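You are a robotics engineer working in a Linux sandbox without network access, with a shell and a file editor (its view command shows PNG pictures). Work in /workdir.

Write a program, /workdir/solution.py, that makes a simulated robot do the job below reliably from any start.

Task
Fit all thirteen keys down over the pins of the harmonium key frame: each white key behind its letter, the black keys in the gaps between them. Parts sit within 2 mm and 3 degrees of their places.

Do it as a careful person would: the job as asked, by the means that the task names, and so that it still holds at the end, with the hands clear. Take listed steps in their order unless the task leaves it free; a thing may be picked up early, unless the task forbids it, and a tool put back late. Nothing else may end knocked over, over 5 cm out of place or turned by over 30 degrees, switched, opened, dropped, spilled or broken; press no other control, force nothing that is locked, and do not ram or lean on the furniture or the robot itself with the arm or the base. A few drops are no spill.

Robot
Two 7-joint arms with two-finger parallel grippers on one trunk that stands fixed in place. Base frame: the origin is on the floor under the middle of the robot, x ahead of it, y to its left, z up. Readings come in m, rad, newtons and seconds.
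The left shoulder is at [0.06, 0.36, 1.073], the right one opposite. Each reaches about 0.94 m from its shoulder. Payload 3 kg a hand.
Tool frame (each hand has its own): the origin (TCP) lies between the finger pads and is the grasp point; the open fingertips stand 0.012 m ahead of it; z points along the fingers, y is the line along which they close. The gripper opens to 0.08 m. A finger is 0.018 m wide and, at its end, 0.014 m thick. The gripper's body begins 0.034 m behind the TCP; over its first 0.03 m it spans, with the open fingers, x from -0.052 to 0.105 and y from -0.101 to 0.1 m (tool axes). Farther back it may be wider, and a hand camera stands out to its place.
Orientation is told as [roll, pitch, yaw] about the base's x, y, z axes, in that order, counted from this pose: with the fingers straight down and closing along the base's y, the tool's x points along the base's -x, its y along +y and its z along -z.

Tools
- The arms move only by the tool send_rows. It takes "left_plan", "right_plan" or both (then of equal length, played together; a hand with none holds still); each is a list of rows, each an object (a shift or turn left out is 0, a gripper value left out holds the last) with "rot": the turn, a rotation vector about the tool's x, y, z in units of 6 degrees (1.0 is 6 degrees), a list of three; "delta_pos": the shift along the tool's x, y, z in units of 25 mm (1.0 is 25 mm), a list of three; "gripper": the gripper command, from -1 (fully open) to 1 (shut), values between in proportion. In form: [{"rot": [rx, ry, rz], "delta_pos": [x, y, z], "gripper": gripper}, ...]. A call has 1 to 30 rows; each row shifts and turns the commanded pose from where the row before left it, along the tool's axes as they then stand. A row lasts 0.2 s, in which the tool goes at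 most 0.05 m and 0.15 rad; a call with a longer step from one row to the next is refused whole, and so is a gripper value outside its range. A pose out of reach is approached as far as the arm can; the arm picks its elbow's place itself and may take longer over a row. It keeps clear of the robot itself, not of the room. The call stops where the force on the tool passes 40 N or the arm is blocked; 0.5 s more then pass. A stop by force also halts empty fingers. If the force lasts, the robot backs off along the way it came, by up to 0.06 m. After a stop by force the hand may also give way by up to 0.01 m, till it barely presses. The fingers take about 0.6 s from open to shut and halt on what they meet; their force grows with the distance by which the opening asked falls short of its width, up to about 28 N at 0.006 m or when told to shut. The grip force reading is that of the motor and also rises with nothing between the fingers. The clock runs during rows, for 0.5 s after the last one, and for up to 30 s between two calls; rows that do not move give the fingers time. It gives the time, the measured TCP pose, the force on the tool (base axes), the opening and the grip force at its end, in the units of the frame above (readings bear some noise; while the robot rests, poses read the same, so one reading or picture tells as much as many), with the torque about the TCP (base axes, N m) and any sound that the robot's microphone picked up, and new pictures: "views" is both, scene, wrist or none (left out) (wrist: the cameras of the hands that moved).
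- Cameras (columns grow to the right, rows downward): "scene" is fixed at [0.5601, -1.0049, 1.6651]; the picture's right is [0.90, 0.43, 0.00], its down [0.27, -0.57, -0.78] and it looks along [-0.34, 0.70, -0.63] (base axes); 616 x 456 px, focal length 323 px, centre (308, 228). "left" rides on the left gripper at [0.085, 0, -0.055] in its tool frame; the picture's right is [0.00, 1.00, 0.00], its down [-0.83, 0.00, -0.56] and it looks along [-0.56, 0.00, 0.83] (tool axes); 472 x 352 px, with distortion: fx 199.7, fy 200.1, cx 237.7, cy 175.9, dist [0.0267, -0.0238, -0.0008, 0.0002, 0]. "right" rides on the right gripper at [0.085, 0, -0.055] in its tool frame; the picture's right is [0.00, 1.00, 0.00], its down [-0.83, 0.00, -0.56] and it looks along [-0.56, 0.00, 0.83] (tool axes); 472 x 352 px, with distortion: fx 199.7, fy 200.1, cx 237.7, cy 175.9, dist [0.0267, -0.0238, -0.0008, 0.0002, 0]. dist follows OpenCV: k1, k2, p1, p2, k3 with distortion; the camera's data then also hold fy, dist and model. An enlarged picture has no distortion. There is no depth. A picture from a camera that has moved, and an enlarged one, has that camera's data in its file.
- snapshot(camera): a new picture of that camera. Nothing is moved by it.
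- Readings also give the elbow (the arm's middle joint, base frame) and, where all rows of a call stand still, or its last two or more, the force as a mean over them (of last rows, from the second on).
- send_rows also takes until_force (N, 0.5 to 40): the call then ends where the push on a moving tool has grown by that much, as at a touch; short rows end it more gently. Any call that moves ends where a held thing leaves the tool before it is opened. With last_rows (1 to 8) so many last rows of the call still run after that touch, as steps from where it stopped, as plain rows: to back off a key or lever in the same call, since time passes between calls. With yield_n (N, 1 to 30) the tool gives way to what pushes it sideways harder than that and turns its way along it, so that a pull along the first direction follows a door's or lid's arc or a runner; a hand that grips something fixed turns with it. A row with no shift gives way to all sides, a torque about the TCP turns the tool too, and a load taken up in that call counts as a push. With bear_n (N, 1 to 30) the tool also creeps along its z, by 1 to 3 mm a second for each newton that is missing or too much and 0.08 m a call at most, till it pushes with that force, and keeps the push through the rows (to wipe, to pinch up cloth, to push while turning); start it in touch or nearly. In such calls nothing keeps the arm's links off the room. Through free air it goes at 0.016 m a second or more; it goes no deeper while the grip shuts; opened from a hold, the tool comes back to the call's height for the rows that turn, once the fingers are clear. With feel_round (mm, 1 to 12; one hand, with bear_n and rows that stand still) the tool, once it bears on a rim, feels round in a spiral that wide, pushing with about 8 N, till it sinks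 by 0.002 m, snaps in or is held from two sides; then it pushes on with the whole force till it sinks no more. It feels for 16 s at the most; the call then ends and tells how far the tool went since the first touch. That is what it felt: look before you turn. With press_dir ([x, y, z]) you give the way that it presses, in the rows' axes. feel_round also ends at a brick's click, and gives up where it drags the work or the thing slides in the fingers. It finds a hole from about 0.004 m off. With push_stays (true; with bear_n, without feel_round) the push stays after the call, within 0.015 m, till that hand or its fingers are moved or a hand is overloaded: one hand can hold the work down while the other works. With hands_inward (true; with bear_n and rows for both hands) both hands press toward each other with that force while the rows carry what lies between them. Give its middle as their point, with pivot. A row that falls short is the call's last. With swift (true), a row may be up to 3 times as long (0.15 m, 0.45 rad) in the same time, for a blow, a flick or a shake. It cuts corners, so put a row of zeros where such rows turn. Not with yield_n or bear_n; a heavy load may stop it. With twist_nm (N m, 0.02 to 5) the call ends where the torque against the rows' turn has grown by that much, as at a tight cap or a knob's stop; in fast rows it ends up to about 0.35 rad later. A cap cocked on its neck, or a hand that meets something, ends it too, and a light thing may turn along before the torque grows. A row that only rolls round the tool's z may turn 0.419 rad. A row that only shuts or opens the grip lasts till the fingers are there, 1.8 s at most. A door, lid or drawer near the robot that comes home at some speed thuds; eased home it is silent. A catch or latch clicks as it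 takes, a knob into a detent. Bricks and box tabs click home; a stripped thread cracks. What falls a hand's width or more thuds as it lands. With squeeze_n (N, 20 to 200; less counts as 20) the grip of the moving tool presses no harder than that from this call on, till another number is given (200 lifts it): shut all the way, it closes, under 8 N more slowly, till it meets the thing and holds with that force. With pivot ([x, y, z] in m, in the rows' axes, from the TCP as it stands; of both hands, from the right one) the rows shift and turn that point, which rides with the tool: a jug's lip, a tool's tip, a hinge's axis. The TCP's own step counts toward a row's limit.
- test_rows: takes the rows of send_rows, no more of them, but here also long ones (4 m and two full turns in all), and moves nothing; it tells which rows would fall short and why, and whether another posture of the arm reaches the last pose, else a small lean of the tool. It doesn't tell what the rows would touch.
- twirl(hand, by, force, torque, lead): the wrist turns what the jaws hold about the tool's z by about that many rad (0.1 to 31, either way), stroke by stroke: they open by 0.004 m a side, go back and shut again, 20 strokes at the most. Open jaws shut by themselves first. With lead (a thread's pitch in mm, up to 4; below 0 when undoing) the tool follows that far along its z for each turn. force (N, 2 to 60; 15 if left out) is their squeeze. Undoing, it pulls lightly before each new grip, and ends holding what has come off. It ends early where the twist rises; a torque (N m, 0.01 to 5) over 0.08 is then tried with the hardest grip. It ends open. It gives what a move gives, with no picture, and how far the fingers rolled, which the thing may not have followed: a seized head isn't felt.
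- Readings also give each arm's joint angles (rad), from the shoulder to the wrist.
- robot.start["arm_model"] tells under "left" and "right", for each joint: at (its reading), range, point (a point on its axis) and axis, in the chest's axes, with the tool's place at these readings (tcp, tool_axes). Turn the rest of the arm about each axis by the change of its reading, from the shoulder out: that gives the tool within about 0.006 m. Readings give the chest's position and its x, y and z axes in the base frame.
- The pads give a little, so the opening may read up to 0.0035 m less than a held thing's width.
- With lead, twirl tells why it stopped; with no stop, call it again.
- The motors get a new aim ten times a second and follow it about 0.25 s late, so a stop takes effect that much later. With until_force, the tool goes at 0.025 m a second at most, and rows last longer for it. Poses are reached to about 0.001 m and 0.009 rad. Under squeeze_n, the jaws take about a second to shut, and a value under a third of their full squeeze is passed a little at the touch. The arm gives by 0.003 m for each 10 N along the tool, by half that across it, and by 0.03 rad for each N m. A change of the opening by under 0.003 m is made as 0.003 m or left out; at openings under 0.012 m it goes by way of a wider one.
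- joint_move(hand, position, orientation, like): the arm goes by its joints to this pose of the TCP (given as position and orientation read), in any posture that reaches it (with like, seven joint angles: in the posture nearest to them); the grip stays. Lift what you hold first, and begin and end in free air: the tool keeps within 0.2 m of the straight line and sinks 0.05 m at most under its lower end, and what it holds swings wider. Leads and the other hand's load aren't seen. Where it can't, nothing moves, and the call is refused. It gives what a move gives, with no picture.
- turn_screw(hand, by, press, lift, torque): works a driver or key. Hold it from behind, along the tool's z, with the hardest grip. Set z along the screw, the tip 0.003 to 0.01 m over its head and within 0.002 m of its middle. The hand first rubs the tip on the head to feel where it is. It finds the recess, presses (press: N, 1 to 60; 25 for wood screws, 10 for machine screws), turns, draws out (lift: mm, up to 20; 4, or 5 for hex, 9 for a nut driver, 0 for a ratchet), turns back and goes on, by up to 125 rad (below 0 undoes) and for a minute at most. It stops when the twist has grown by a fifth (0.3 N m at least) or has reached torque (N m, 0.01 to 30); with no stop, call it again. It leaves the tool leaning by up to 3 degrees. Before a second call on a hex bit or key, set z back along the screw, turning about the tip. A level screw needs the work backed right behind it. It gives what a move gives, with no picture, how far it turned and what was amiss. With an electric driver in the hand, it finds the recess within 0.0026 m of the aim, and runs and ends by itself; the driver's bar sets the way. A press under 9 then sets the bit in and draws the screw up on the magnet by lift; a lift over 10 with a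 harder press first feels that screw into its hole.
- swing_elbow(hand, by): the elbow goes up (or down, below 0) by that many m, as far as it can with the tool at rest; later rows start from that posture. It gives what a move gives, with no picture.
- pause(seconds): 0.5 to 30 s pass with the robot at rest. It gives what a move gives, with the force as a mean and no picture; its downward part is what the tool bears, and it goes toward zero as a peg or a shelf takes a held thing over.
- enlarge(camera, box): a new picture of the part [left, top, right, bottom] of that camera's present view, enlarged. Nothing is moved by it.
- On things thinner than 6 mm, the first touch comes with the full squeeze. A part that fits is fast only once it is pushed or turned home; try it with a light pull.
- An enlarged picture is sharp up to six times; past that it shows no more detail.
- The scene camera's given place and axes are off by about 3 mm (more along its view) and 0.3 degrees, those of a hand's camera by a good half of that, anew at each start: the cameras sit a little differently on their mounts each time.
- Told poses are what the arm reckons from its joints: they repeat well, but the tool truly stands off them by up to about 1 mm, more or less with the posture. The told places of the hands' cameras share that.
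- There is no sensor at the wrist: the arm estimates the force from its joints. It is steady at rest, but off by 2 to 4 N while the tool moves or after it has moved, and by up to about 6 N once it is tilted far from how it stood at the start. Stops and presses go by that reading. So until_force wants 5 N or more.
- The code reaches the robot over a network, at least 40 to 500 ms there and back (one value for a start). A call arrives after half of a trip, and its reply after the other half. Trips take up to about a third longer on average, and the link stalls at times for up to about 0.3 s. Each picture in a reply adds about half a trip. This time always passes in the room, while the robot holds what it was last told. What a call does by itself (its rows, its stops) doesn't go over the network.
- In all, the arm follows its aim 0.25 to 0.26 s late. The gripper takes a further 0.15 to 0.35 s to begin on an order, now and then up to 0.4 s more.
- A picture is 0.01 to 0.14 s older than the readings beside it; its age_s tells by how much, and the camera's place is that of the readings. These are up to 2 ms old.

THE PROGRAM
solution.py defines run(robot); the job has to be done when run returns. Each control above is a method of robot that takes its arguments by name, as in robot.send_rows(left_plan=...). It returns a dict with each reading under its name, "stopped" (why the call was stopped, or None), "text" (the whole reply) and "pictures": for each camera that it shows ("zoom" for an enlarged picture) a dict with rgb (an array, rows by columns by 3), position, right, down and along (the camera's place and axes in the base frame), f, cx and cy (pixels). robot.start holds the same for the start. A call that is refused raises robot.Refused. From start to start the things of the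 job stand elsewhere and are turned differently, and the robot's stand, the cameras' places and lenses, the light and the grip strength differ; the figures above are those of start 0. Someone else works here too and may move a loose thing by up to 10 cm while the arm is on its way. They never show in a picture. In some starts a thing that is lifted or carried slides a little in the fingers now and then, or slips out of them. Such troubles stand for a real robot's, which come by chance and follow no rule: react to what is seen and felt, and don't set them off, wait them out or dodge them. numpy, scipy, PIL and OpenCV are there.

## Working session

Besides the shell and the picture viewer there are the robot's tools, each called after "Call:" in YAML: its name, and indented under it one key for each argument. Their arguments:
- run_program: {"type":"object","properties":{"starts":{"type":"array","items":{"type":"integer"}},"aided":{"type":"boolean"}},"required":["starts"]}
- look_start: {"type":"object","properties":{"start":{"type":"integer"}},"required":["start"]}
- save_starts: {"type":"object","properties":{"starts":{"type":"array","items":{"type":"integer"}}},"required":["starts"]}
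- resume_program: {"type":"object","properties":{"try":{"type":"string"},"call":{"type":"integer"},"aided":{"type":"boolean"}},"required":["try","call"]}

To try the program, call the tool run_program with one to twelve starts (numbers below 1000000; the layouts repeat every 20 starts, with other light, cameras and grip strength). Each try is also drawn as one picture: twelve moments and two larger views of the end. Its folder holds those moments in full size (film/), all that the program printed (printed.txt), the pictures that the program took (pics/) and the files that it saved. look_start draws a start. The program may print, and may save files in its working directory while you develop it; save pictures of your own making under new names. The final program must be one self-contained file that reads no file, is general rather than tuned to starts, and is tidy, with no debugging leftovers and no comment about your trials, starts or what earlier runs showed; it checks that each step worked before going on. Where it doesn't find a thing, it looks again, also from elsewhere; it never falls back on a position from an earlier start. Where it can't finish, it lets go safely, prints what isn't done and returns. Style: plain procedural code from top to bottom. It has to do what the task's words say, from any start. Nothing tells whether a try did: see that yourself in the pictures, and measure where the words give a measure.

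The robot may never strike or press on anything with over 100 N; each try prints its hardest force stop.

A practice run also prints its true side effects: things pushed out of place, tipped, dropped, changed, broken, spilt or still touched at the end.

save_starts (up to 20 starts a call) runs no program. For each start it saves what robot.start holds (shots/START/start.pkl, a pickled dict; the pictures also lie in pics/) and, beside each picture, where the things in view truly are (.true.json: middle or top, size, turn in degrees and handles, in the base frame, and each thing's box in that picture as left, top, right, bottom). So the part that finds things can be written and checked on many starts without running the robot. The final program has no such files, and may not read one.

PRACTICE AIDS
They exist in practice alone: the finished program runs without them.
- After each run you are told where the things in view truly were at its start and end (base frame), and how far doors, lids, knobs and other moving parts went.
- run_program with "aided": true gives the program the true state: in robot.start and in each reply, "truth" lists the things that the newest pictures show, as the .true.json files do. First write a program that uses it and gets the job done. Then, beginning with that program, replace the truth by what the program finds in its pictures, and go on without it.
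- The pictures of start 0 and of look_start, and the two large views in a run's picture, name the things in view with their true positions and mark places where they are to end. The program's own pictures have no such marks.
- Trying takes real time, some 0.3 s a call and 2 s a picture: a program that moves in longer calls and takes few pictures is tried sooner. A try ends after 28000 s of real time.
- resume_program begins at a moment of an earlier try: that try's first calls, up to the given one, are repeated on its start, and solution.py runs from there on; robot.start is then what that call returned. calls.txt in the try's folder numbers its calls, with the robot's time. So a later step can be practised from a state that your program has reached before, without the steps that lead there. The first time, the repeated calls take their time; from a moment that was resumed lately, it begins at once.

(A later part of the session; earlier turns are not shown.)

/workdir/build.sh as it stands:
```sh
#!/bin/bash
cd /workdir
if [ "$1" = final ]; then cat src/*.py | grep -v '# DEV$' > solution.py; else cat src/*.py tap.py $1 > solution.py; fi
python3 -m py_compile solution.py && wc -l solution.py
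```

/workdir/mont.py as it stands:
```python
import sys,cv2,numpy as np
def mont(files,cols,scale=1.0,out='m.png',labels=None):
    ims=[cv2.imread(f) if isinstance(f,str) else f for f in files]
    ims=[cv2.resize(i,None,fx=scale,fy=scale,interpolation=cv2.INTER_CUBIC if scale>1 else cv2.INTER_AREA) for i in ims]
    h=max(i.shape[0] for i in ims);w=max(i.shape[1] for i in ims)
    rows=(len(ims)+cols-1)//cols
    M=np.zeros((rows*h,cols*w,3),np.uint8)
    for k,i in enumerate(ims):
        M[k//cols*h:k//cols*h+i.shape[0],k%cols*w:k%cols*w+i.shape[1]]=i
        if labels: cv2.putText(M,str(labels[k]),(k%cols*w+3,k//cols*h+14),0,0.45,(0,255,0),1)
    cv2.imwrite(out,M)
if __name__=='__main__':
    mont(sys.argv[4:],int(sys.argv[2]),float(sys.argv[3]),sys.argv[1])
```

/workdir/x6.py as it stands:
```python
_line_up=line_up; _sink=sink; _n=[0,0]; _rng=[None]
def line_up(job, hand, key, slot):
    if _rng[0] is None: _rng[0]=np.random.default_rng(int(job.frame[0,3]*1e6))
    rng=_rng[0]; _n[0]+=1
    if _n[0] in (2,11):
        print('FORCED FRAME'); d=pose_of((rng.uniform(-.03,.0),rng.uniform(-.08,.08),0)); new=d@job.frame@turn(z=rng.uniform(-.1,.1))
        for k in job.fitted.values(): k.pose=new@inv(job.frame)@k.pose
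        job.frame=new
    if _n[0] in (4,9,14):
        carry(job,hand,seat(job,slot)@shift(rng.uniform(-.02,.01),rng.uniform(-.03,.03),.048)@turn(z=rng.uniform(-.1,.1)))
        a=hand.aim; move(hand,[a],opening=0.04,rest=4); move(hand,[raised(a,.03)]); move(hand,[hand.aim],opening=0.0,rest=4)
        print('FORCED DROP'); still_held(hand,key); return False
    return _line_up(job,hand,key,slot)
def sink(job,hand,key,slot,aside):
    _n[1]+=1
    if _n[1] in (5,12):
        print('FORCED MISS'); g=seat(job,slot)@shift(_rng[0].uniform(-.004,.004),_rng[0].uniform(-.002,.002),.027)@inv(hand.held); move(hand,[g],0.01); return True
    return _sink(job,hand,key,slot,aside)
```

```bash
cd /workdir && cat src/f_*.py src/g_*.py
```

```text
# ---------------------------------------------------------------- picking a key up and putting it down

GRIP_DEPTH = 8 * MM
CARRY_HEIGHT = 75 * MM
HANDOVER_HEIGHT = 165 * MM


def balance_point(kind):
    return {"black": 102, "high C": 90}.get(kind, 82) * MM


def grip_spots(key, hand, ends, anywhere=False):
    """Where along a key a hand may take it, so as to reach it at each of some poses.

    To be fitted, a key is taken about its middle; to be moved aside it may be taken anywhere.
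    """
    spots = [*range(66 if key.kind == "black" else 62, 107 if quarters_rolled(key.pose) else 127, 4)]
    if anywhere:
        spots += [54, 122, 148, 160, 172, 186] if key.kind == "black" else [4, 16, 28, *range(114, 187, 12)]
    return [x for x in MM * np.array(spots) if all(stretch(hand, end @ shift(x)) < REACH for end in ends)]


def grasp_at(key, x):
    """The tool's pose in a key's frame that takes it squarely from above at x, and the key's width there."""
    box = next(box for box in key_boxes(key.kind) if x < box[1, 0])
    upright = turn(x=-quarters_rolled(key.pose) * np.pi / 2)
    _, wide, high = np.abs(upright[:3, :3].T @ (box[1] - box[0]))
    return shift(x, *box.mean(0)[1:]) @ upright @ shift(z=high / 2 - GRIP_DEPTH + TIP) @ DOWNWARD, wide


def squared(key):
    """The pose that the fingers will give a key that leans to one side, and how much more room it takes till then."""
    lean = (roll_of(key.pose) + np.pi / 4) % (np.pi / 2) - np.pi / 4
    axis = shift(*key_middle(key.kind))
    return key.pose @ axis @ turn(x=-lean) @ inv(axis), abs(np.sin(lean)) * key_boxes(key.kind)[0, 1, 2]


def leaning(key):
    return abs(np.sin(2 * roll_of(key.pose))) > 0.4


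def surroundings(job, key):
    """Points that fill all that is near a key."""
    points = np.vstack([filling(*thing) for thing in solids(job, but=key)])
    return points[norm(points - middle_of(key), axis=1) < 0.14]


def plan_grasp(job, key, spots, moved=np.eye(4)):
    """Where to take a key: near its balance point, with room for the fingers, and elsewhere after failures.

    A leaning key is taken lower down, since the fingers would ride up on its sloping faces.
    """
    points = surroundings(job, key)
    liked = balance_point(key.kind) + (0.0, 0.0, 0.03, -0.08, 0.09, -0.03)[key.failures % 6]
    pose, extra = squared(key)
    plans = []
    for x, margin in itertools.product(spots, (0.008, 0.004)):
        grasp, wide = grasp_at(key, x)
        grasp = grasp @ shift(z=min(extra / 2, apply(pose @ grasp, (0, 0, TIP))[2] - bench(job) - 0.002))
        goal, opening = moved @ pose @ grasp, wide + extra + margin
        gap = distances(points, goal, hand_boxes(opening)).min(initial=1.0)
        plans.append(SimpleNamespace(merit=min(gap, 0.003) - 0.04 * abs(x - liked) + 0.3 * margin,
                                     goal=goal, grasp=grasp, wide=wide, opening=opening, gap=gap))
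    return max(plans, key=lambda plan: plan.merit)


def hemmed_in(job, key, spots):
    """Whether the fingers have too little room beside a key; more is asked for after each failure."""
    return plan_grasp(job, key, spots).gap < min(key.failures - 0.5, 2) * MM


def plan_drag(job, key, spots):
    """How to slide a hemmed-in key into the open under the shut fingertips: their first and last pose, or None."""
    points = surroundings(job, key)
    tips = [squared(key)[0] @ grasp_at(key, x)[0] @ shift(0, aside * MM, -GRIP_DEPTH) for aside in (0, 5, -5, 10, -10)
            for x in sorted(spots, key=lambda x: abs(x - balance_point(key.kind)))]
    tip = next((tip for tip in tips if distances(points, raised(tip, -0.002), hand_boxes(0)).min(initial=1.0) > MM), None)
    across = level_at(key.pose, (0, 0, 0))[:3, 1]
    for aside in (0.024, -0.024, 0.016, -0.016, 0.008, -0.008) if tip is not None else ():
        moved = shift(*across * aside)
        on_bench = min(job.lain) < apply(moved, middle_of(key))[1] < max(job.lain)
        free = distances(points, moved @ key.pose, key_boxes(key.kind)).min(initial=1.0) > -MM
        if on_bench and free and plan_grasp(job, key, spots, moved).gap > 2 * MM:
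            return tip, moved @ tip
    return None


def measure_held(hand, key, sharp=False):
    """A key's pose in the fingers, or None.  It can slide and swing there, but hardly go aside."""
    edges_of = partial(key_edges, key.kind)
    before = hand.tool @ hand.held
    found, _ = search([hand.view], edges_of, before, hand.tool, (0.008, 0, 0.006, 0, 0.2, 0), MM)
    views = [hand.view]
    if sharp:
        front, tail = key_boxes(key.kind)
        front[1, 0], tail[0, 0] = front[0, 0] + 0.04, 0.13
        views = [closer(hand, apply(found, corners([box]))) for box in (front, tail)]
    aside = np.array([0.0005, 0.002, 0.004]) if sharp else np.full(3, 1e-4)
    spread = (0.002, aside[0], 0.001, aside[1], 0.02, aside[2])
    fits = [fit(views, edges_of, guess, hand.tool, spread, reaches=(1.5, 1.0, 0.7, 0.6)) for guess in (before, found)]
    pose, quality = fits[fits[1][1] > fits[0][1] + (0.03 if sharp else 0.1)]
    print('    held', 'sharp' if sharp else '', np.round(twist(inv(hand.tool) @ pose @ inv(hand.held)) * 1000, 1), [round(f[1], 2) for f in fits], width(hand))  # DEV
    if sharp:
        quality -= colour_doubt(hand.view, key.kind, pose)
    return inv(hand.tool) @ pose if quality > (0.6 if sharp else 0.45) else None


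def still_held(hand, key):
    """Whether the key is still in the fingers; if not, it is taken to be somewhere below them."""
    if width(hand) > 0.005:
        return True
    print('  SLIPPED OUT', np.round(hand.aim[:3, 3], 3))  # DEV
    key.pose, hand.held = hand.aim @ hand.held, None
    move(hand, [raised(hand.aim, 0.06)], rest=4)
    return False


def follow_held(hand, key, sharp=False):
    """Bring the key's pose in the fingers up to date; tells whether it is there and was seen."""
    held = measure_held(hand, key, sharp) if still_held(hand, key) else None
    if held is not None:
        hand.held = held
    return held is not None


def let_go(hand, opening):
    move(hand, [hand.aim], opening=opening, rest=3)
    hand.held = None
    move(hand, [raised(hand.aim, 0.05)])


def hover(job, hand, key, spots):
    """Look at a key from just over where it is to be gripped."""
    grasp, wide = grasp_at(key, min(spots, key=lambda x: abs(x - balance_point(key.kind))))
    return travel(hand, raised(squared(key)[0] @ grasp, 0.06), bench(job) + 0.11, opening=wide + 0.008, look=True)


def grip(job, hand, key, spots):
    """Go down and close the fingers on a key; tells whether they hold it as planned."""
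    plan = plan_grasp(job, key, spots)
    print('    plan x', round(plan.grasp[0, 3] * 1000), 'gap', round(plan.gap * 1000, 1), 'margin', round((plan.opening - plan.wide) * 1000))  # DEV
    move(hand, [raised(plan.goal, 0.055)], opening=plan.opening, rest=1)
    if not lower(hand, plan.goal, 0.005):
        move(hand, [raised(plan.goal, 0.06)])
        return False
    move(hand, [hand.aim], opening=0.0, rest=2, look=True, squeeze_n=20 if leaning(key) else 200)
    x, _, z = apply(inv(hand.tool) @ plan.goal, (0, 0, 0))
    hand.held = shift(x, 0, z) @ inv(plan.grasp)
    if abs(width(hand) - plan.wide) > 0.003 or not follow_held(hand, key):
        print('  BAD GRIP', width(hand))  # DEV
        let_go(hand, max(plan.opening, width(hand) + 0.006))
    return hand.held is not None


def drag(hand, first, last):
    """Slide a key along the bench under the shut fingertips."""
    print('  DRAG', np.round(last[:3, 3] - first[:3, 3], 3))  # DEV
    move(hand, [raised(first, 0.05)], opening=0.0, rest=4)
    lower(hand, raised(first, -0.004))
    if hand.aim[2, 3] < first[2, 3] + 0.012:
        move(hand, [hand.aim, hand.aim, hand.aim, last @ inv(first) @ hand.aim], 0.004, bear_n=8)
    move(hand, [raised(hand.aim, 0.06)], 0.02)


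def pick(job, hand, key, spots):
    """Take a loose key and lift it clear, or first slide it free; tells whether the hand then holds it."""
    found = park(other_hand(job, hand)) and hover(job, hand, key, spots) and locate(job, hand, key)
    forget(job, key)
    stroke = plan_drag(job, key, spots) if found and hemmed_in(job, key, spots) else None
    if stroke:
        drag(hand, *stroke)
    elif found and grip(job, hand, key, spots):
        move(hand, [raised(hand.aim, CARRY_HEIGHT)], 0.02, look=True)
        follow_held(hand, key)
    return hand.held is not None


def carry(job, hand, pose):
    """Bring the held key to a pose, over all that stands on the bench, and look at it."""
    goal = pose @ inv(hand.held)
    return travel(hand, goal, bench(job) + CARRY_HEIGHT + goal[2, 3] - pose[2, 3], step=0.03, look=True)


def free_place(job, key, suits, yaw=0.0, depths=(0.0, -0.02, -0.04, -0.06)):
    """The barest place for a key in the row of keys, of those that suit, and the gap around it."""
    points = np.vstack([filling(*thing) for thing in solids(job, but=key)])
    points = points[points[:, 2] < bench(job) + 0.005]
    room = MM * np.array([[[-100, -12, -50], [100, 12, 50]]])
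    best = -np.inf, None, -np.inf
    for ahead in depths:
        for y in np.arange(min(job.lain) + 0.02, max(job.lain) - 0.02, 0.005):
            place = pose_of((apply(job.frame, FRAME_BOXES[0].mean(0))[0] + ahead, y, bench(job)), (0, 0, yaw))
            if suits(place):
                gap = distances(points[np.abs(points[:, 1] - y) < 0.15], place, room).min(initial=1.0)
                merit = min(gap, 0.03) + 0.02 * (ahead - abs(y - key.pose[1, 3]))
                best = max(best, (merit, place, gap), key=lambda item: item[0])
    return best[1:]


def put_down(job, hand, key, place):
    """Lay the held key on the bench, or below the hand if it can't get there; tells whether it is at the place."""
    pose = place @ lying(key.kind, quarters_rolled(key.pose))
    arrived = carry(job, hand, raised(pose, 0.045))
    follow_held(hand, key)
    if hand.held is None:
        return False
    if not arrived:
        pose[:2, 3] = (hand.aim @ hand.held)[:2, 3]
    goal = pose @ inv(hand.held)
    if arrived:
        move(hand, [raised(goal, 0.025)])
    lower(hand, raised(goal, -0.001))
    let_go(hand, width(hand) + 0.008)
    key.pose = pose
    return arrived


def turn_over(job, hand, key, spots):
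    """Roll the held key by a quarter turn: the other hand takes its tail, rolls it and hands it back."""
    helper = other_hand(job, hand)
    yaw = np.sign(helper.shoulder[1]) * np.pi / 2
    roll = quarters_rolled(key.pose) * np.pi / 2
    by = -np.pi / 2 if quarters_rolled(key.pose) == 1 else np.pi / 2
    place, _ = free_place(job, key, lambda at: max(stretch(hand, at) + 0.05, stretch(helper, at) - 0.06) < REACH, yaw, [0.0])
    if place is None:
        return False
    pose = raised(place, HANDOVER_HEIGHT) @ turn(x=roll) @ shift(*-key_middle(key.kind))
    if not carry(job, hand, pose) or not follow_held(hand, key):
        return False
    key.pose = hand.tool @ hand.held
    tail = key.pose @ shift(0.176, *key_boxes(key.kind)[1].mean(0)[1:]) @ turn(x=-roll)
    # The helper's camera turns between facing the robot and facing up, where it is clear of the bench.
    start = 0.0 if by * yaw < 0 else -by
    facing, before, after = (tail @ turn(x=angle) @ turn(y=-np.pi / 2) for angle in (-yaw, start, start + by))
    back = shift(z=-0.06)
    if move(helper, [raised(facing @ back, 0.08), before @ back, before], 0.025, opening=0.05):
        move(helper, [before], opening=0.0, rest=3, squeeze_n=200)
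    print('    helper', width(helper), helper.reply[helper.name + "_ft_force"], helper.reply[helper.name + "_joint angles"])  # DEV
    if 0.008 < width(helper) < 0.026:
        helper.held = inv(before) @ key.pose
        let_go(hand, 0.05)
        move(helper, [after], rest=2)
        key.pose = helper.aim @ helper.held
        for _ in range(3):
            if hand.held is None and helper.held is not None and still_held(helper, key):
                hover(job, hand, key, spots)
                locate(job, hand, key)
                grip(job, hand, key, spots)
    turned, helper.held = helper.held is not None and hand.held is not None, None
    move(helper, [helper.aim], opening=0.05, rest=3)
    move(helper, [helper.aim @ back, raised(facing @ back, 0.08), helper.park])
    return turned


# ---------------------------------------------------------------- fitting a key over its pins

def holes(slot):
    """The front and rear pin holes in a key's underside."""
    return MM * np.array([(26, 0, 0), (176, np.mean(TAILS[slot]), 0)] if slot in TAILS else [(68, 0, 0), (176, 0, 0)])


def misplacement(slot, pose, target):
    """How far each of a key's holes is from where it should be, in the target's axes."""
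    return apply(inv(target) @ pose, holes(slot)) - holes(slot)


def line_up(job, hand, key, slot):
    """Hold the key over its place, and measure both it and the frame in one view."""
    forward = min(0.0, 0.072 - inv(hand.held)[0, 3])
    for last_chance in (False, True):
        arrived = carry(job, hand, seat(job, slot) @ shift(forward, 0, 0.045))
        if not follow_held(hand, key, sharp=True) or not arrived:
            return False
        if measure_frame(job, hand, job.frame, [(hand.tool @ hand.held, key_boxes(key.kind))]):
            return True
        if last_chance or not find_frame(job) or not park(other_hand(job, hand)):
            return False


def sink(job, hand, key, slot, aside):
    """Lower the key till both pins are in it; False if it catches or moves in the fingers."""
    for height in (0.03, 0.017, GRIP_DEPTH + 0.002):
        goal = seat(job, slot) @ shift(0, aside, height) @ inv(hand.held)
        free = lower(hand, goal, 0.003, look=True) if height < 0.03 else move(hand, [goal], 0.01, look=True)
        held = measure_held(hand, key) if still_held(hand, key) else None
        if held is not None: print('    at', np.round(misplacement(slot, hand.tool @ hand.held, seat(job, slot)).ravel() * 1000, 2), free)  # DEV
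        if not free or held is None or np.abs(misplacement(slot, held, hand.held)).max() > 0.0025:
            return False
    return True


def measure_fitted(job, hand, slot, aside):
    """Look at a key in the frame from two sides; gives its pose, or None if it isn't there."""
    key, views = job.fitted[slot], []
    for side in (-1, 1):
        above = job.frame @ shift(0.07, SLOT_Y[slot] * MM + side * aside, 0.115) @ DOWNWARD
        travel(hand, within_reach(hand, above, REACH), above[2, 3], opening=0.08, look=True)
        measure_frame(job, hand, job.frame)
        views.append(hand.view)
    fits = []
    for front, rear in ((0, 0), (0.006, 0.006), (0.014, 0), (0.014, 0.014), (0, 0.026), (0.014, 0.026)):
        guess = seat(job, slot) @ shift(0.026, 0, front) @ turn(y=(front - rear) / 0.15) @ shift(-0.026)
        fits.append(fit(views, partial(key_edges, key.kind), guess, guess @ shift(0.1, 0, 0.02),
                        (0.002, 0.002, 0.005, 0.01, 0.04, 0.01), solids(job, but=key)))
        if fits[-1][1] > 0.8:
            break
    pose, quality = max(fits, key=lambda item: item[1])
    print('    seated', slot, np.round(misplacement(slot, pose, seat(job, slot)).ravel() * 1000, 1), round(quality, 2))  # DEV
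    return pose if quality > 0.55 else None


def check_fitted(job, hand, slot):
    """Make sure that a key is down on its pins, pressing it gently if it is only stuck on them."""
    key = job.fitted[slot]
    for aside in (0.04, 0.06, 0.025):
        pose = measure_fitted(job, hand, slot, aside)
        if pose is None:
            continue
        error = misplacement(slot, pose, seat(job, slot))
        if np.abs(error[:, :2]).max() < 0.002 and error[:, 2].max() < 0.0015:
            return True
        if error[:, 2].max() > 0.011:
            break
        print('  PRESS')  # DEV
        top = seat(job, slot) @ grasp_at(key, 0.03 if slot in TAILS else 0.1)[0] @ shift(z=-GRIP_DEPTH)
        travel(hand, raised(top, 0.025), bench(job) + 0.115, opening=0.0)
        lower(hand, raised(top, -0.002), 0.002)
    del job.fitted[slot]
    if pose is not None:
        key.pose = pose
        job.loose.append(key)
    return False


def insert(job, hand, key, slot):
    """Fit the held key, trying a little to either side if it catches; tells whether it is in."""
    left, right = (SLOT_Y[slot] + step in [SLOT_Y[other] for other in job.fitted] for step in (23.5, -23.5))
    lean = 0.5 * (right - left) if slot in TAILS else 0.0
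    for aside in MM * (lean + np.array([0, 0, 0.6, -0.6, 1.2, -1.2])):
        if hand.held is None or not line_up(job, hand, key, slot):
            break
        if sink(job, hand, key, slot, aside):
            let_go(hand, width(hand) + 0.006)
        if hand.held is None:
            key.pose = seat(job, slot)
            job.fitted[slot] = key
            return check_fitted(job, hand, slot)
        print('  CAUGHT')  # DEV
        move(hand, [raised(hand.aim, 0.03)], 0.01)
    return False


# ---------------------------------------------------------------- the job

ROOM = 12 * MM


def open_slots(job):
    """The slots that may be filled now.  A black key waits till the fingers are done with the white ones near it."""
    empty = [slot for slot in SLOT_Y if slot not in job.fitted]
    return [slot for slot in empty if job.tries[slot] < PATIENCE and
            (slot in WHITES or all(abs(SLOT_Y[slot] - SLOT_Y[other]) > 33 for other in empty if other in WHITES))]


def pinned_by(job, key):
    """A loose key that rests on this one, or None."""
    above = np.vstack([spine(key) + (0, 0, height) for height in (0.015, 0.025)])
    return next((other for other in job.loose
                 if other is not key and distances(above, other.pose, key_boxes(other.kind)).min() < 0), None)


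def nearest_hand(job, *poses):
    return min(job.hands, key=lambda hand: max(stretch(hand, pose @ shift(0.1)) for pose in poses))


def lay_step(job, key, suits):
    """The step that takes a key to a bare place that suits, or None if it is hemmed in or there is no room."""
    hand = nearest_hand(job, key.pose)
    place, gap = free_place(job, key, lambda place: stretch(hand, place) < REACH - 0.02 and suits(hand, place))
    spots = grip_spots(key, hand, [key.pose, place @ lying(key.kind, 0)], anywhere=True) if gap > ROOM else []
    if not spots or key.failures >= PATIENCE or pinned_by(job, key):
        return None
    if hemmed_in(job, key, spots) and not plan_drag(job, key, spots):
        return None
    return SimpleNamespace(key=key, hand=hand, spots=spots, slot=None, place=place, cost=2.0 + key.failures)


def next_step(job, key, slot):
    """What to do next to get a key to a slot, or None.

    Where no hand reaches both, the key is laid down between the hands first.  A key
    that is hemmed in is drawn out by an end, or else the key in its way is moved.
    """
    def shared(hand, place):
        return stretch(other_hand(job, hand), place) < REACH - 0.02

    def outlying(hand, place):
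        return stretch(other_hand(job, hand), place) > REACH + 0.02

    def any_place(hand, place):
        return True

    target = seat(job, slot)
    hand = nearest_hand(job, key.pose, target)
    spots = grip_spots(key, hand, [key.pose, target])
    if pinned_by(job, key):
        return lay_step(job, pinned_by(job, key), any_place)
    if not any(grip_spots(key, hand, [target]) for hand in job.hands):
        return None
    if not spots:
        between = [other for other in job.loose if other is not key
                   and max(stretch(hand, other.pose @ shift(0.1)) for hand in job.hands) < REACH + 0.02]
        steps = (lay_step(job, *move) for move in [(key, shared), *((other, outlying) for other in between)])
        return next(filter(None, steps), None)
    step = SimpleNamespace(key=key, hand=hand, spots=spots, slot=slot, place=None,
                           cost=max(stretch(hand, end) for end in (key.pose, target)))
    if key.failures < 3 and not leaning(key) and not hemmed_in(job, key, spots):
        return step
    step.cost += 3
    beside = [other for other in job.loose
              if other is not key and distances(spine(other), key.pose, key_boxes(key.kind)).min() < 0.03]
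    return next(filter(None, (lay_step(job, other, any_place) for other in [key, *beside])), step)


def choose(job):
    """The easiest next step, or None.  White keys go first, and beside fitted ones where they can."""
    options = []
    for key, slot in itertools.product(job.loose, open_slots(job)):
        step = next_step(job, key, slot) if kind_for(slot) == key.kind and key.failures < PATIENCE else None
        if step:
            apart = bool(job.fitted) and all(abs(SLOT_Y[slot] - SLOT_Y[other]) > 24 for other in job.fitted)
            trouble = max(0, key.failures + job.tries[slot] - 2) + bool(quarters_rolled(key.pose))
            way = norm(key.pose[:3, 3] - seat(job, slot)[:3, 3])
            options.append((step.cost + 0.2 * way + 1.5 * apart + 2 * trouble + 10 * (slot not in WHITES), step))
    return min(options, key=lambda option: option[0])[1] if options else None


def carry_out(job, step):
    """Take a key and lay it down, or set it upright and fit it; tells whether all went as planned."""
    key, hand = step.key, step.hand
    print('STEP', key.kind, step.slot, hand.name, None if step.place is None else np.round(step.place[:2, 3], 3), 'q', quarters_rolled(key.pose), 't', hand.reply['time'])  # DEV
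    if not pick(job, hand, key, step.spots):
        return False
    if step.slot is None:
        if not put_down(job, hand, key, step.place):
            return False
        key.failures = 0
        job.loose.append(key)
        return True
    while quarters_rolled(key.pose) and turn_over(job, hand, key, step.spots):
        pass
    if not quarters_rolled(key.pose) and insert(job, hand, key, step.slot):
        return True
    if hand.held is not None:
        job.tries[step.slot] += 1
        put_down(job, hand, key, free_place(job, key, lambda place: stretch(hand, place) < REACH - 0.04)[0])
    return False


def run(robot):
    job = SimpleNamespace(hands=[make_hand(robot, "left"), make_hand(robot, "right")], frame=None,
                          loose=[], fitted={}, lain=[], failed=[], tries=Counter())
    for hand in sorted(job.hands, key=lambda hand: norm(hand.aim[:3, 3] - hand.park[:3, 3])):
        for ahead in (0.0, -0.08, 0.08):
            travel(hand, shift(ahead) @ hand.park, hand.park[2, 3], opening=0.08, rest=2, look=True)
            if calibrate(hand):
                break
    if find_frame(job):
        for _ in range(60):
            step = choose(job)
            if step is None:
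                survey(job, rounds=4)
                step = choose(job)
            if step is None:
                break
            if not carry_out(job, step):
                step.key.failures += 1
                job.failed.append((step.key.kind, middle_of(step.key)))
                examine(job, middle_of(step.key))
                survey(job, rounds=1)
    for hand in job.hands:
        park(hand)
    undone = [slot for slot in SLOT_Y if slot not in job.fitted]
    print("Not fitted: " + ", ".join(undone) if undone else "All thirteen keys are fitted.")
```

```bash
cd /workdir && cat tap.py summ.py tr.py ed.py
```

```text
# ---- development recorder ----
import pickle as _pickle, builtins as _builtins, time as _time, traceback as _traceback
_LOG = open('log.txt', 'w')
_TRACE = []
_LIMIT = 1500
def print(*a):
    _LOG.write(' '.join(map(str, a)) + '\n'); _LOG.flush()
    _TRACE.append(dict(note=' '.join(map(str, a))))
def _keep(name, kw, r):
    d = {k: v for k, v in r.items() if k != 'pictures'}
    d['pictures'] = {c: {**p, 'rgb': cv2.imencode('.png', np.ascontiguousarray(p['rgb']))[1]} for c, p in (r.get('pictures') or {}).items()}
    _TRACE.append(dict(call=name, kw=kw, reply=d))
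class _Tap:
    def __init__(self, robot):
        self._r = robot; self.Refused = robot.Refused; self.start = robot.start; _keep('start', {}, robot.start)
    def __getattr__(self, name):
        def f(**kw):
            if len(_TRACE) > _LIMIT: raise RuntimeError('too many calls')
            r = getattr(self._r, name)(**kw); _keep(name, kw, r); return r
        return f
_run = run
def run(robot):
    try:
        _run(_Tap(robot))
    except Exception:
        print(_traceback.format_exc()); _builtins.print(_traceback.format_exc()[-600:])
    finally:
        _pickle.dump(_TRACE, open('trace.pkl', 'wb'))
import os,sys,glob,re,numpy as np
for d in sorted(glob.glob('/workdir/runs/%s_start*'%sys.argv[1])):
    L=open(d+'/log.txt').read().split('\n'); print('==',d.split('/')[-1],sum(l.startswith('STEP') for l in L),'steps',L[-2][:100]); step=''; out=[]
    for l in L:
        bad=False
        if l.startswith('STEP'): step=l; bad='[' in l or 'q 0' not in l
        nums=lambda:np.array(re.findall(r'-?\d+\.\d*',l.split('[')[1].split(']')[0]),float)
        w=l.split()
        if not w: continue
        if w[0]=='pads': bad=float(w[-1])<0.85
        if w[0]=='confirm': bad=float(w[-2])<0.85 or np.abs(nums()[:3]).max()>6
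        if w[0]=='plan': bad=float(w[4])<2
        if w[0]=='held': n=nums(); bad=max(map(float,l.split('[')[2].split(']')[0].split(',')))<0.7 or np.abs(n[:3]).max()>2.5 or abs(n[4])>15 or abs(n[1])>0.8
        if w[0]=='frame': bad=float(w[-2])<0.85 or np.abs(nums()[:3]).max()>3.5
        if w[0]=='seated': bad=float(w[-1])<0.75 or np.abs(nums()).max()>2
        if w[0]=='short': bad='as much as' not in l or len(sys.argv)>2
        if w[0] in('spotted','fallen'): bad=bool(step)
        if w[0]=='check': bad=float(w[-1])<0.75
        if w[0].isupper() and w[0]!='STEP' or 'Error' in l or 'File' in l: bad=True
        if bad:
            if step and step.strip(): out.append('  '+step); step=' '
            if not l.startswith('STEP'): out.append(re.sub(r'(?<=\S) +',' ',l).replace('stopped in ','').replace('the force on the tool','F')[:140])
    print('\n'.join(out[:int(os.environ.get("N",22))])+(' ...%d more'%(len(out)-22) if len(out)>22 else '')) if out else None
import sys,pickle,cv2,numpy as np
from mont import mont
def load(run):
    T=pickle.load(open('runs/%s/trace.pkl'%run,'rb'))
    for e in T:
        if 'reply' in e:
            for p in e['reply']['pictures'].values(): p['png']=p['rgb']
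    return T
def pic(p):
    if p['rgb'].ndim!=3: p['rgb']=cv2.imdecode(p['png'],1)
    return p
def moves(T,thr=0.006):
    seen=[]
    for i,e in enumerate(T):
        for t in (e.get('reply',{}).get('truth') or []):
            if 'size' not in t or not ('key' in t['name'] or 'lighter' in t['name'] or 'jug' in t['name']) or 'typew' in t['name']: continue
            c=np.array(t['centre'])
            if not any(n==t['name'] and np.abs(c-a).max()<thr and abs(tl-t.get('tilt',0))<3 for n,a,tl in seen):
                seen.append((t['name'],c,t.get('tilt',0))); yield i,t
if __name__=='__main__':
    T=load(sys.argv[1]); pat=sys.argv[2]; b,a=int(sys.argv[3]),int(sys.argv[4])
    i0=[i for i,e in enumerate(T) if pat in e.get('note','')][int(sys.argv[5]) if len(sys.argv)>5 else 0]
    M={}
    for i,t in moves(T,0.003): M.setdefault(i,[]).append(t)
    ims=[];lab=[]
    for i in range(max(0,i0-b),min(len(T),i0+a)):
        e=T[i]
        if 'note' in e: print(i,e['note'][:150].replace('the force on the tool changed by as much as was asked; the commanded pose now lies on the','force'))
        else:
            r=e['reply']; h='left' if 'left_plan' in e['kw'] else 'right'
            if e['call']=='send_rows': print(i,'   t',r.get('time'),r.get(h+'_position'),r.get(h+'_width'),[l for l in r['text'].split('\n') if 'sound' in l or 'hear' in l or 'thud' in l])
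            for t in M.get(i,[]): print('        TRUTH',t['name'],t['centre'],t['yaw'],t.get('tilt'))
            for c,p in r['pictures'].items():
                if c!='zoom' or len(sys.argv)>6: ims.append(pic(p)['rgb'][...,::-1].copy()); lab.append(i)
    if ims: mont(ims[-12:],4 if len(ims)>6 else 3,1,'v/a.png',lab[-12:])

def sub(path, old, new):
    s=open(path).read()
    assert s.count(old)==1,(path,old[:60],s.count(old))
    open(path,'w').write(s.replace(old,new))
def between(path, start, end, new):
    s=open(path).read()
    i=s.index(start); j=s.index(end,i) if end else len(s)
    open(path,'w').write(s[:i]+new+s[j:])
A,B,C,D,E,F,G=['/workdir/src/%s.py'%n for n in 'a_geometry b_vision c_detect d_robot e_map f_handle g_main'.split()]
```

```bash
cd /workdir && ./build.sh x6.py
```

```text
1412 solution.py
```

Call:
run_program:
  starts: [0,21,108]
  aided: true

```text
start 0: the program ran to its end; ended at 2715 s after 948 calls; force stops 0; side effects: none; picture: runs/019_start0/film.png
truly, at the start (base frame, m): harmonium key frame middle [0.598, -0.044, 0.826], turned -92.0 degrees; white low c key middle [0.626, -0.298, 0.81], turned -90.0 degrees; black key middle [0.713, 0.146, 0.816], turned -92.0 degrees; white d key middle [0.591, -0.456, 0.81], turned -90.0 degrees; black key middle [0.649, -0.251, 0.816], turned -91.0 degrees; white e key middle [0.637, 0.308, 0.81], turned -89.0 degrees; white f key middle [0.697, 0.408, 0.81], turned -77.0 degrees; black key middle [0.645, 0.343, 0.816], turned -90.0 degrees; white g key middle [0.612, 0.106, 0.81], turned -90.0 degrees; black key middle [0.587, -0.394, 0.816], turned -102.0 degrees; white a key middle [0.602, -0.204, 0.81], turned -94.0 degrees; black key middle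 [0.639, 0.245, 0.816], turned -75.0 degrees; white b key middle [0.627, -0.341, 0.81], turned -90.0 degrees; white high c key middle [0.666, 0.185, 0.81], turned -92.0 degrees; lighter trigger middle [0.775, -0.352, 0.83], slid to -0.0 (shut 0.0, open 0.003); long gas lighter middle [0.775, -0.384, 0.812], turned -90.0 degrees
truly, at the end (base frame, m): harmonium key frame middle [0.599, -0.043, 0.826], turned -92.0 degrees; white low c key middle [0.61, 0.039, 0.837], turned -92.0 degrees; black key middle [0.6, -0.412, 0.816], turned -90.0 degrees; white d key middle [0.608, 0.016, 0.837], turned -92.0 degrees; black key middle [0.631, -0.095, 0.843], turned -92.0 degrees; white e key middle [0.609, -0.008, 0.837], turned -92.0 degrees; white f key middle [0.61, -0.04, 0.857], turned -102.0 degrees; black key middle [0.599, 0.342, 0.816], turned -90.0 degrees; white g key middle [0.607, -0.055, 0.837], turned -91.0 degrees; black key middle [0.616, -0.061, 0.857], turned -85.0 degrees; white a key middle [0.607, -0.079, 0.837], turned -92.0 degrees; black key middle [0.635, 0.029, 0.843], turned -91.0 degrees; white b key middle [0.606, -0.102, 0.837], turned -92.0 degrees; white high c key middle [0.604, -0.126, 0.837], turned -92.0 degrees; lighter trigger middle [0.775, -0.352, 0.83], slid to -0.0 (shut 0.0, open 0.003); long gas lighter middle [0.775, -0.384, 0.812], turned -90.0 degrees
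truly, parts that move: lighter trigger slides from 0 (shut) to 3 (open) mm: -0 at the start, -0 to -0 on the way, -0 at the end; music box lid turns from 0 (shut) to 100 (open) degrees: -0 at the start, -0 to -0 on the way, -0 at the end; typewriter stop key slides from 0 (shut) to 12 (open) mm: -0 at the start, -0 to -0 on the way, -0 at the end; typewriter comma key slides from 0 (shut) to 12 (open) mm: -0 at the start, -0 to -0 on the way, -0 at the end; typewriter space bar slides from 0 (shut) to 10 (open) mm: -0 at the start, -0 to -0 on the way, -0 at the end; typewriter M key slides from 0 (shut) to 12 (open) mm: -0 at the start, -0 to -0 on the way, -0 at the end; music box crank turns from 0 (shut) to 360 (open) degrees: -0 at the start, -0 to -0 on the way, -0 at the end; typewriter C key slides from 0 (shut) to 12 (open) mm: -0 at the start, -0 to -0 on the way, -0 at the end
  return _methods._mean(a, axis=axis, dtype=dtype,
  ret = ret.dtype.type(ret / rcount)
tart, end, goal], **options)
  File "solution.py", line 600, in move
    hand.reply = hand.robot.send_rows(**{hand.name + "_plan": plan}, **options,
                 ~~~~~~~~~~~~~~~~~~~~^^^^^^^^^^^^^^^^^^^^^^^^^^^^^^^^^^^^^^^^^^
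                                      views="wrist" if look and not rows else "none")
                                      ^^^^^^^^^^^^^^^^^^^^^^^^^^^^^^^^^^^^^^^^^^^^^^^
  File "solution.py", line 1384, in f
    if len(_TRACE) > _LIMIT: raise RuntimeError('too many calls')
                             ^^^^^^^^^^^^^^^^^^^^^^^^^^^^^^^^^^^^
RuntimeError: too many calls

start 21: the program ran to its end; ended at 1566 s after 459 calls; force stops 0; side effects: none; picture: runs/019_start21/film.png
truly, at the start (base frame, m): harmonium key frame middle [0.603, 0.006, 0.826], turned -86.0 degrees; white low c key middle [0.614, -0.243, 0.81], turned -94.0 degrees; black key middle [0.651, 0.199, 0.816], turned -90.0 degrees; white d key middle [0.597, -0.424, 0.81], turned -93.0 degrees; black key middle [0.649, -0.201, 0.816], turned -91.0 degrees; white e key middle [0.675, 0.352, 0.81], turned -94.0 degrees; white f key middle [0.703, 0.443, 0.81], turned -92.0 degrees; black key middle [0.62, 0.403, 0.816], turned -91.0 degrees; white g key middle [0.681, 0.153, 0.81], turned -92.0 degrees; black key middle [0.645, -0.37, 0.816], turned -89.0 degrees; white a key middle [0.628, -0.155, 0.81], turned -92.0 degrees; black key middle [0.644, 0.302, 0.816], turned -89.0 degrees; white b key middle [0.646, -0.301, 0.81], turned -95.0 degrees; white high c key middle [0.614, 0.243, 0.81], turned -91.0 degrees; lighter trigger middle [0.775, -0.302, 0.83], slid to -0.0 (shut 0.0, open 0.003); long gas lighter middle [0.775, -0.334, 0.812], turned -90.0 degrees
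truly, at the end (base frame, m): harmonium key frame middle [0.603, 0.006, 0.826], turned -86.0 degrees; white low c key middle [0.605, 0.088, 0.837], turned -86.0 degrees; black key middle [0.651, 0.199, 0.816], turned -90.0 degrees; white d key middle [0.598, 0.043, 0.869], turned -80.0 degrees; black key middle [0.64, -0.042, 0.843], turned -86.0 degrees; white e key middle [0.606, 0.057, 0.85], turned -86.0 degrees; white f key middle [0.607, 0.032, 0.846], turned 13.0 degrees; black key middle [0.62, 0.403, 0.816], turned -91.0 degrees; white g key middle [0.613, -0.005, 0.837], turned -86.0 degrees; black key middle [0.638, -0.015, 0.843], turned -86.0 degrees; white a key middle [0.614, -0.029, 0.837], turned -86.0 degrees; black key middle [0.644, 0.302, 0.816], turned -89.0 degrees; white b key middle [0.616, -0.052, 0.837], turned -86.0 degrees; white high c key middle [0.618, -0.076, 0.837], turned -86.0 degrees; lighter trigger middle [0.775, -0.302, 0.83], slid to -0.0 (shut 0.0, open 0.003)
truly, parts that move: lighter trigger slides from 0 (shut) to 3 (open) mm: -0 at the start, -0 to -0 on the way, -0 at the end; music box lid turns from 0 (shut) to 100 (open) degrees: -0 at the start, -0 to -0 on the way, -0 at the end; typewriter stop key slides from 0 (shut) to 12 (open) mm: -0 at the start, -0 to -0 on the way, -0 at the end; typewriter comma key slides from 0 (shut) to 12 (open) mm: -0 at the start, -0 to -0 on the way, -0 at the end; typewriter space bar slides from 0 (shut) to 10 (open) mm: -0 at the start, -0 to -0 on the way, -0 at the end; typewriter M key slides from 0 (shut) to 12 (open) mm: -0 at the start, -0 to -0 on the way, -0 at the end; music box crank turns from 0 (shut) to 360 (open) degrees: -0 at the start, -0 to -0 on the way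, -0 at the end; typewriter V key slides from 0 (shut) to 12 (open) mm: -0 at the start, -0 to -0 on the way, -0 at the end

start 108: the program ran to its end; ended at 4000 s after 1065 calls; force stops 11, the hardest at 64 N; side effects: octave g on the floor; octave high c on the floor; picture: runs/019_start108/film.png
truly, at the start (base frame, m): harmonium key frame middle [0.639, -0.059, 0.826], turned 93.0 degrees; white low c key middle [0.581, -0.312, 0.81], turned -89.0 degrees; black key middle [0.623, 0.139, 0.816], turned -90.0 degrees; white d key middle [0.638, -0.443, 0.81], turned -93.0 degrees; black key middle [0.605, -0.264, 0.816], turned -88.0 degrees; white e key middle [0.597, 0.295, 0.81], turned -86.0 degrees; white f key middle [0.697, 0.422, 0.81], turned -103.0 degrees; black key middle [0.657, 0.343, 0.816], turned -95.0 degrees; white g key middle [0.612, 0.102, 0.81], turned -89.0 degrees; black key middle [0.673, -0.4, 0.816], turned -88.0 degrees; white a key middle [0.63, -0.206, 0.81], turned -92.0 degrees; black key middle [0.648, 0.235, 0.816], turned -93.0 degrees; white b key middle [0.633, -0.363, 0.81], turned -91.0 degrees; white high c key middle [0.663, 0.196, 0.81], turned -89.0 degrees; music box lid middle [0.867, -0.005, 0.882], turned to -0.0 degrees (shut 0.0, open 100.0); walnut music box middle [0.87, -0.005, 0.837], turned -90.0 degrees
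truly, at the end (base frame, m): 
truly, parts that move: music box lid turns from 0 (shut) to 100 (open) degrees: -0 at the start, -0 to -0 on the way, -0 at the end; lighter trigger slides from 0 (shut) to 3 (open) mm: -0 at the start, -0 to -0 on the way, -0 at the end; typewriter stop key slides from 0 (shut) to 12 (open) mm: -0 at the start, -0 to -0 on the way, -0 at the end; typewriter space bar slides from 0 (shut) to 10 (open) mm: -0 at the start, -0 to -0 on the way, -0 at the end; typewriter M key slides from 0 (shut) to 12 (open) mm: -0 at the start, -0 to -0 on the way, -0 at the end; music box crank turns from 0 (shut) to 360 (open) degrees: -0 at the start, -0 to -0 on the way, -0 at the end; typewriter comma key slides from 0 (shut) to 12 (open) mm: -0 at the start, -0 to -0 on the way, -0 at the end; typewriter C key slides from 0 (shut) to 12 (open) mm: -0 at the start, -0 to -0 on the way, -0 at the end
tart, end, goal], **options)
  File "solution.py", line 600, in move
    hand.reply = hand.robot.send_rows(**{hand.name + "_plan": plan}, **options,
                 ~~~~~~~~~~~~~~~~~~~~^^^^^^^^^^^^^^^^^^^^^^^^^^^^^^^^^^^^^^^^^^
                                      views="wrist" if look and not rows else "none")
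                                      ^^^^^^^^^^^^^^^^^^^^^^^^^^^^^^^^^^^^^^^^^^^^^^^
  File "solution.py", line 1384, in f
    if len(_TRACE) > _LIMIT: raise RuntimeError('too many calls')
                             ^^^^^^^^^^^^^^^^^^^^^^^^^^^^^^^^^^^^
RuntimeError: too many calls
```

```bash
cd /workdir && N=70 python3 summ.py 019 | cut -c1-150 | head -230
```

```text
== 019_start0 23 steps 
  STEP B B right None q 0 t 87.0
FORCED FRAME
    frame right [-2.8 -4.5 0.8 -0.1 -0. 4.3] 0.19 0.43
  STEP F F left None q 0 t 175.8
FORCED DROP
  SLIPPED OUT [ 0.6 -0.049 0.93 ]
  STEP high C high C left None q 0 t 343.0
  DRAG [0.001 0.024 0. ]
      short left row 15 (left hand): F changed by as muc [-0.5 -0.4 -4.7 -0. -1. 1.8] [0.5, -1.0, 0.7]
      short left row 3 (left hand): F changed by as much [-0.7 -0.5 -4.6 -0. -1. 1.8] [-0.7, -1.3, 4.2]
      short left None [ 0.3 0.1 5.9 0. -0. 0. ] [0.6, -2.8, 0.4]
    fallen high C 0.79
  spotted high C [0.668 0.2 0.81 ] -5 roll 3 pitch 0 fails 1
  STEP E E left None q 0 t 518.1
FORCED MISS
  STEP black A# right None q 0 t 619.4
FORCED DROP
  SLIPPED OUT [ 0.621 -0.117 0.941]
    fallen black 0.98
  spotted black [ 0.638 -0.118 0.863] -2 roll 0 pitch 0 fails 0
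  STEP black C# left None q 0 t 726.7
FORCED FRAME
    frame left [ -1.3 -6.1 4. -0.2 0. -17.3] 0.19 0.3
  STEP black G# right None q 0 t 795.2
      short right None [-2.1 0.7 -5.2 -9.1 -2. -4.4] [0.8, 2.0, 9.2]
    held [ -0.9 0. 0.4 -0. 133. 0. ] [0.59, 0.88] 0.0106
  CAUGHT
      short right None [ 2.2 -0.7 5.2 6. 2. 0. ] [-0.7, 1.2, -0.6]
    held sharp [-1.000e+00 1.000e-01 1.000e-01 -1.400e+00 1.328e+02 -3.000e-01] [0.74, 0.99] 0.0106
      short right None [-1.7 1.3 -5.9 -1.9 0.8 4.1] [-2.1, 2.4, 9.3]
    held [-0.000e+00 1.000e-01 -1.900e+00 -0.000e+00 1.418e+02 0.000e+00] [0.56, 0.78] 0.0106
  CAUGHT
      short right None [ 1.2 -1.3 6. 2.7 0. -2. ] [-0.3, 3.5, -1.3]
FORCED DROP
  SLIPPED OUT [ 0.593 -0.059 0.94 ]
  STEP black G# left None q 0 t 976.5
      short left None [-1.2 -1.2 -6.9 7. -7.1 4. ] [1.8, -1.6, 11.7]
      short left None [ 1.6 2.3 5.1 -7.4 7.8 -3.7] [2.2, -3.3, 0.7]
    fallen black 0.94
  spotted black [0.598 0.154 0.816] 0 roll 0 pitch 0 fails 1
    fallen black 0.94
    fallen black 0.94
    fallen black 0.94
    fallen black 0.94
    fallen black 0.94
    fallen black 0.65
    fallen black 0.65
    fallen black 0.6
    fallen black 0.59
  STEP black G# left None q 0 t 1061.9
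FORCED MISS
      short left None [-0.1 -2.3 -6.2 5.4 -1. 6.3] [-0.7, -3.7, 11.2]
      short left None [ 0.4 1.9 6.2 -7. 4. -2. ] [-0.6, -3.4, 1.1]
    seated G# [-0.2 1.2 13.6 -0.2 1. 15.8] 0.38
    seated G# [ 0.1 -0.5 6.9 0.1 0.4 8.4] 0.36
    seated G# [-0.2 0.1 17.5 -1. -0.7 4. ] 0.39
    fallen black 0.7
  spotted black [ 0.632 -0.098 0.866] 2 roll 89 pitch 0 fails 0
    fallen black 0.67
  spotted black [ 0.616 -0.063 0.858] 0 roll -63 pitch -3 fails 0
  STEP black G# left None q 0 t 1252.8
      short left None [ 0.7 -3.3 -5.6 5.3 -0.2 3.5] [-0.2, -4.7, 11.3]
    held [-0.4 -0.1 0.1 0. 58.4 -0. ] [0.59, 0.85] 0.0106
  CAUGHT
      short left None [-0.2 2.3 5.2 -5. 4. 1. ] [1.6, -2.3, 0.7]
    held sharp [-0.3 0. -0.3 0.9 59.1 1.4] [0.74, 0.94] 0.0106
      short left None [-0.4 -2.6 -5.8 6. -0.1 -3.5] [-1.2, -5.3, 11.3]
    held [ 0.9 -0.1 -1.7 0. 1. -0. ] [0.67, 0.45] 0.0106
  CAUGHT
      short left None [ 0.3 3. 5.9 -7.1 -2. -1. ] [0.6, -1.4, 0.4] ...225 more
== 019_start108 27 steps 
  STEP low C low C right None q 0 t 41.9
    seated low C [ 0.2 -0.3 -1.8 0.2 -0.3 -2.6] 0.99
  STEP D D right None q 0 t 101.6
FORCED FRAME
    frame right [ -3.7 -2. -0.4 -1. 0. -57.7] 0.89 0.21
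      short left row 16 (left hand): F passed its limit [-6.6 20.5 -2.3 40. -1.7 16. ] [-1.1, 3.3, -0.8]
      short left None [ 4.3 2.5 -12. -16. 2. -5. ] [2.6, -0.6, -1.7]
      short right None [ -5.7 -11.5 -7.6 -49. -0.5 39.4] [0.4, -0.8, -0.6]
    held [ -0.1 -0.1 0.9 0. -19.9 0. ] [0.9, 0.92] 0.0136
    fallen D 0.95
  spotted D [ 0.642 -0.317 0.81 ] 0 roll 0 pitch -1 fails 1
  STEP D D right None q 0 t 231.8
      short left row 16 (right hand): F passed its limit [-5.7 22.5 -0.2 49. 1.4 18. ] [1.2, 4.5, -1.3]
      short left None [ 3.8 1.1 -11.3 -16. -2. -5. ] [2.1, -1.2, -0.7]
      short right None [ -4.4 -8. -8. -54. -3.9 38.7] [1.3, -1.4, -1.0]
    fallen D 0.96
  spotted D [ 0.642 -0.313 0.81 ] 0 roll 0 pitch 0 fails 2
  STEP high C high C left None q 0 t 366.8
FORCED DROP
  SLIPPED OUT [ 0.615 -0.002 0.93 ]
    fallen high C 0.78
  spotted high C [0.631 0.011 0.851] -177 roll 44 pitch 5 fails 0
  STEP E E left None q 0 t 457.6
    frame right [ -8.2 7.8 -1. -0.7 0. -31.3] 0.1 0.19
      short right row 20 (right hand): F passed its limit [ -1.4 -38.7 -0.7 6. 4. 2. ] [1.3, -0.9, -1.0]
      short left row 6 (right hand): F passed its limit [ 138.8 151.7 -173.9 125.6 -26.7 31.4] [1.2, 6.4, 1.0]
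      short right None [ 17.6 -14.9 2.3 13.6 16.3 48.9] [0.4, 1.1, 0.9]
  POSTURE right [-0.567, -0.506, 0.278, 2.559, 0.133, 1.089, -0.337]
    fallen E 0.95
  spotted E [0.499 0.437 0.81 ] 0 roll 0 pitch 0 fails 1
  STEP F F left None q 0 t 618.1
      short left None [ 17.3 -83.1 -76.5 -3.7 -2.6 -441.4] [3.1, 1.2, -1.7]
    fallen F 0.92
  spotted F [0.637 0.286 0.81 ] 1 roll 0 pitch 0 fails 1
  STEP F F left None q 0 t 688.3
      short left None [ 3. -77.5 -49.2 4.6 -4.5 -591.3] [0.9, 1.5, -1.1]
    fallen F 0.92
  spotted F [0.637 0.287 0.81 ] 0 roll 0 pitch 0 fails 2
  STEP E E left None q 0 t 756.1
      short right row 20 (left hand): F passed its limit [ -4.9 -24. -2.5 -30. -6.8 -14.1] [1.0, -4.4, 2.0]
      short left None [ -3.1 6.5 0.3 43.1 -0.2 -25.5] [0.8, -0.2, -1.3]
    held [ 0. 0.1 3.9 -0. -51.7 0. ] [0.63, 0.72] 0.0121
      short left row 12 (left hand): F changed by as muc [-0. -0.1 -2.4 5.2 1.6 -3.4] [1.5, 2.0, -3.0]
      short right None [ 6. -1.2 -7.9 11. 0. 5. ] [-0.9, -0.6, 0.5]
  POSTURE right [0.014, -0.492, -0.223, 2.527, -0.129, 1.098, -0.119]
    fallen E 0.94
  spotted E [0.641 0.419 0.81 ] 0 roll 0 pitch 0 fails 1
  STEP high C None left [0.637 0.186] q 0 t 910.8
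  BAD GRIP 0.0295
  POSTURE left [1.23, -1.307, -1.063, 2.428, -1.014, 1.681, 0.614]
    fallen high C 0.82
  spotted high C [0.631 0.011 0.85 ] -177 roll 42 pitch 5 fails 1
  STEP black None left [0.637 0.156] q 0 t 985.9
  STEP A None right [0.637 0.061] q 0 t 981.5
  DRAG [-0.001 -0.024 0. ]
      short right row 15 (right hand): F changed by as mu [-0.5 0.1 -4.3 0. 1.3 -0.8] [0.3, -0.5, 0.4]
      short right row 3 (right hand): F changed by as muc [-0.7 0.1 -4.4 0. 1.3 -0.8] [0.1, -1.3, 0.1]
      short right None [ 0.1 0.6 8.2 2. 2. -2. ] [0.2, -0.3, 0.2]
  spotted A [ 0.629 -0.228 0.811] -2 roll 0 pitch 0 fails 0
  STEP A None right [0.637 0.061] q 0 t 1084.2
    held [ -2.3 -0.1 1.9 0. -23.9 -0. ] [0.48, 0.64] 0.0124
      short right None [ -1.2 0.3 -10. -1. -9. 0. ] [-1.5, -1.7, 14.4]
      short right row 3 (right hand): F changed by as muc [ -0.1 0.1 -35.6 4. -5. 0. ] [-0.1, -0.2, 0.2]
      short right row 4 (right hand): F changed by as muc [ 0.1 -0.2 -35.8 2. 7. 0. ] [2.3, -2.0, -0.2]
  STEP B None right [ 0.637 -0.359] q 0 t 1120.2
      short right row 8 (right hand): F changed by as muc [-0.5 -0. -1. -0. -4. -2. ] [0.7, 0.2, -0.2]
  STEP B B right None q 0 t 1162.2
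FORCED DROP
  SLIPPED OUT [ 0.651 -0.01 0.932]
    check high C [ 1.3 5. -1.9 -8. -19.3 -26.3] 0.34 ...173 more
== 019_start21 10 steps Not fitted: D, E, F, C#, D#, F#
  pads left [ 1.8 0.25 -0.09] 0.74
  STEP B B right None q 0 t 92.4
FORCED FRAME
    frame right [ 7.6 -6.4 -0.2 -0. -0. 50. ] 0.12 0.18
  STEP F F left None q 0 t 188.6
FORCED DROP
  SLIPPED OUT [0.592 0.038 0.929]
  STEP E E left None q 0 t 449.6
FORCED MISS
      short left None [-0. -0.8 -4.4 -3. -0.7 -1.5] [-5.0, 0.3, 8.6]
      short left None [-0. 0.7 4. 0. 0. -0. ] [-0.6, -0.6, -0.2]
    seated E [-0.9 0.3 18.2 -1.4 -0.9 28.7] 0.3
    seated E [-1.6 -0.1 2.5 -1.6 3.7 1. ] 0.29
    seated E [-2.3 -0.5 21. -2.5 -1.2 28.7] 0.34
  STEP D D right None q 0 t 753.2
      short right None [ 0. 0.5 -6. 1.9 -4.7 2.8] [-4.0, -1.0, 10.8]
    held [ 0.7 0.1 -0.2 -0. -35.8 0. ] [0.98, 0.98] 0.014
  CAUGHT
      short right None [ 0.4 -0.9 5.9 2. 5. -0. ] [0.1, -0.4, -0.5]
FORCED DROP
  SLIPPED OUT [0.584 0.046 0.931]
  STEP black G# right None q 0 t 1011.1
FORCED FRAME
    frame right [ 8.1 9. -0.6 -0.8 0. -55. ] 0.32 0.25 ...2 more
```

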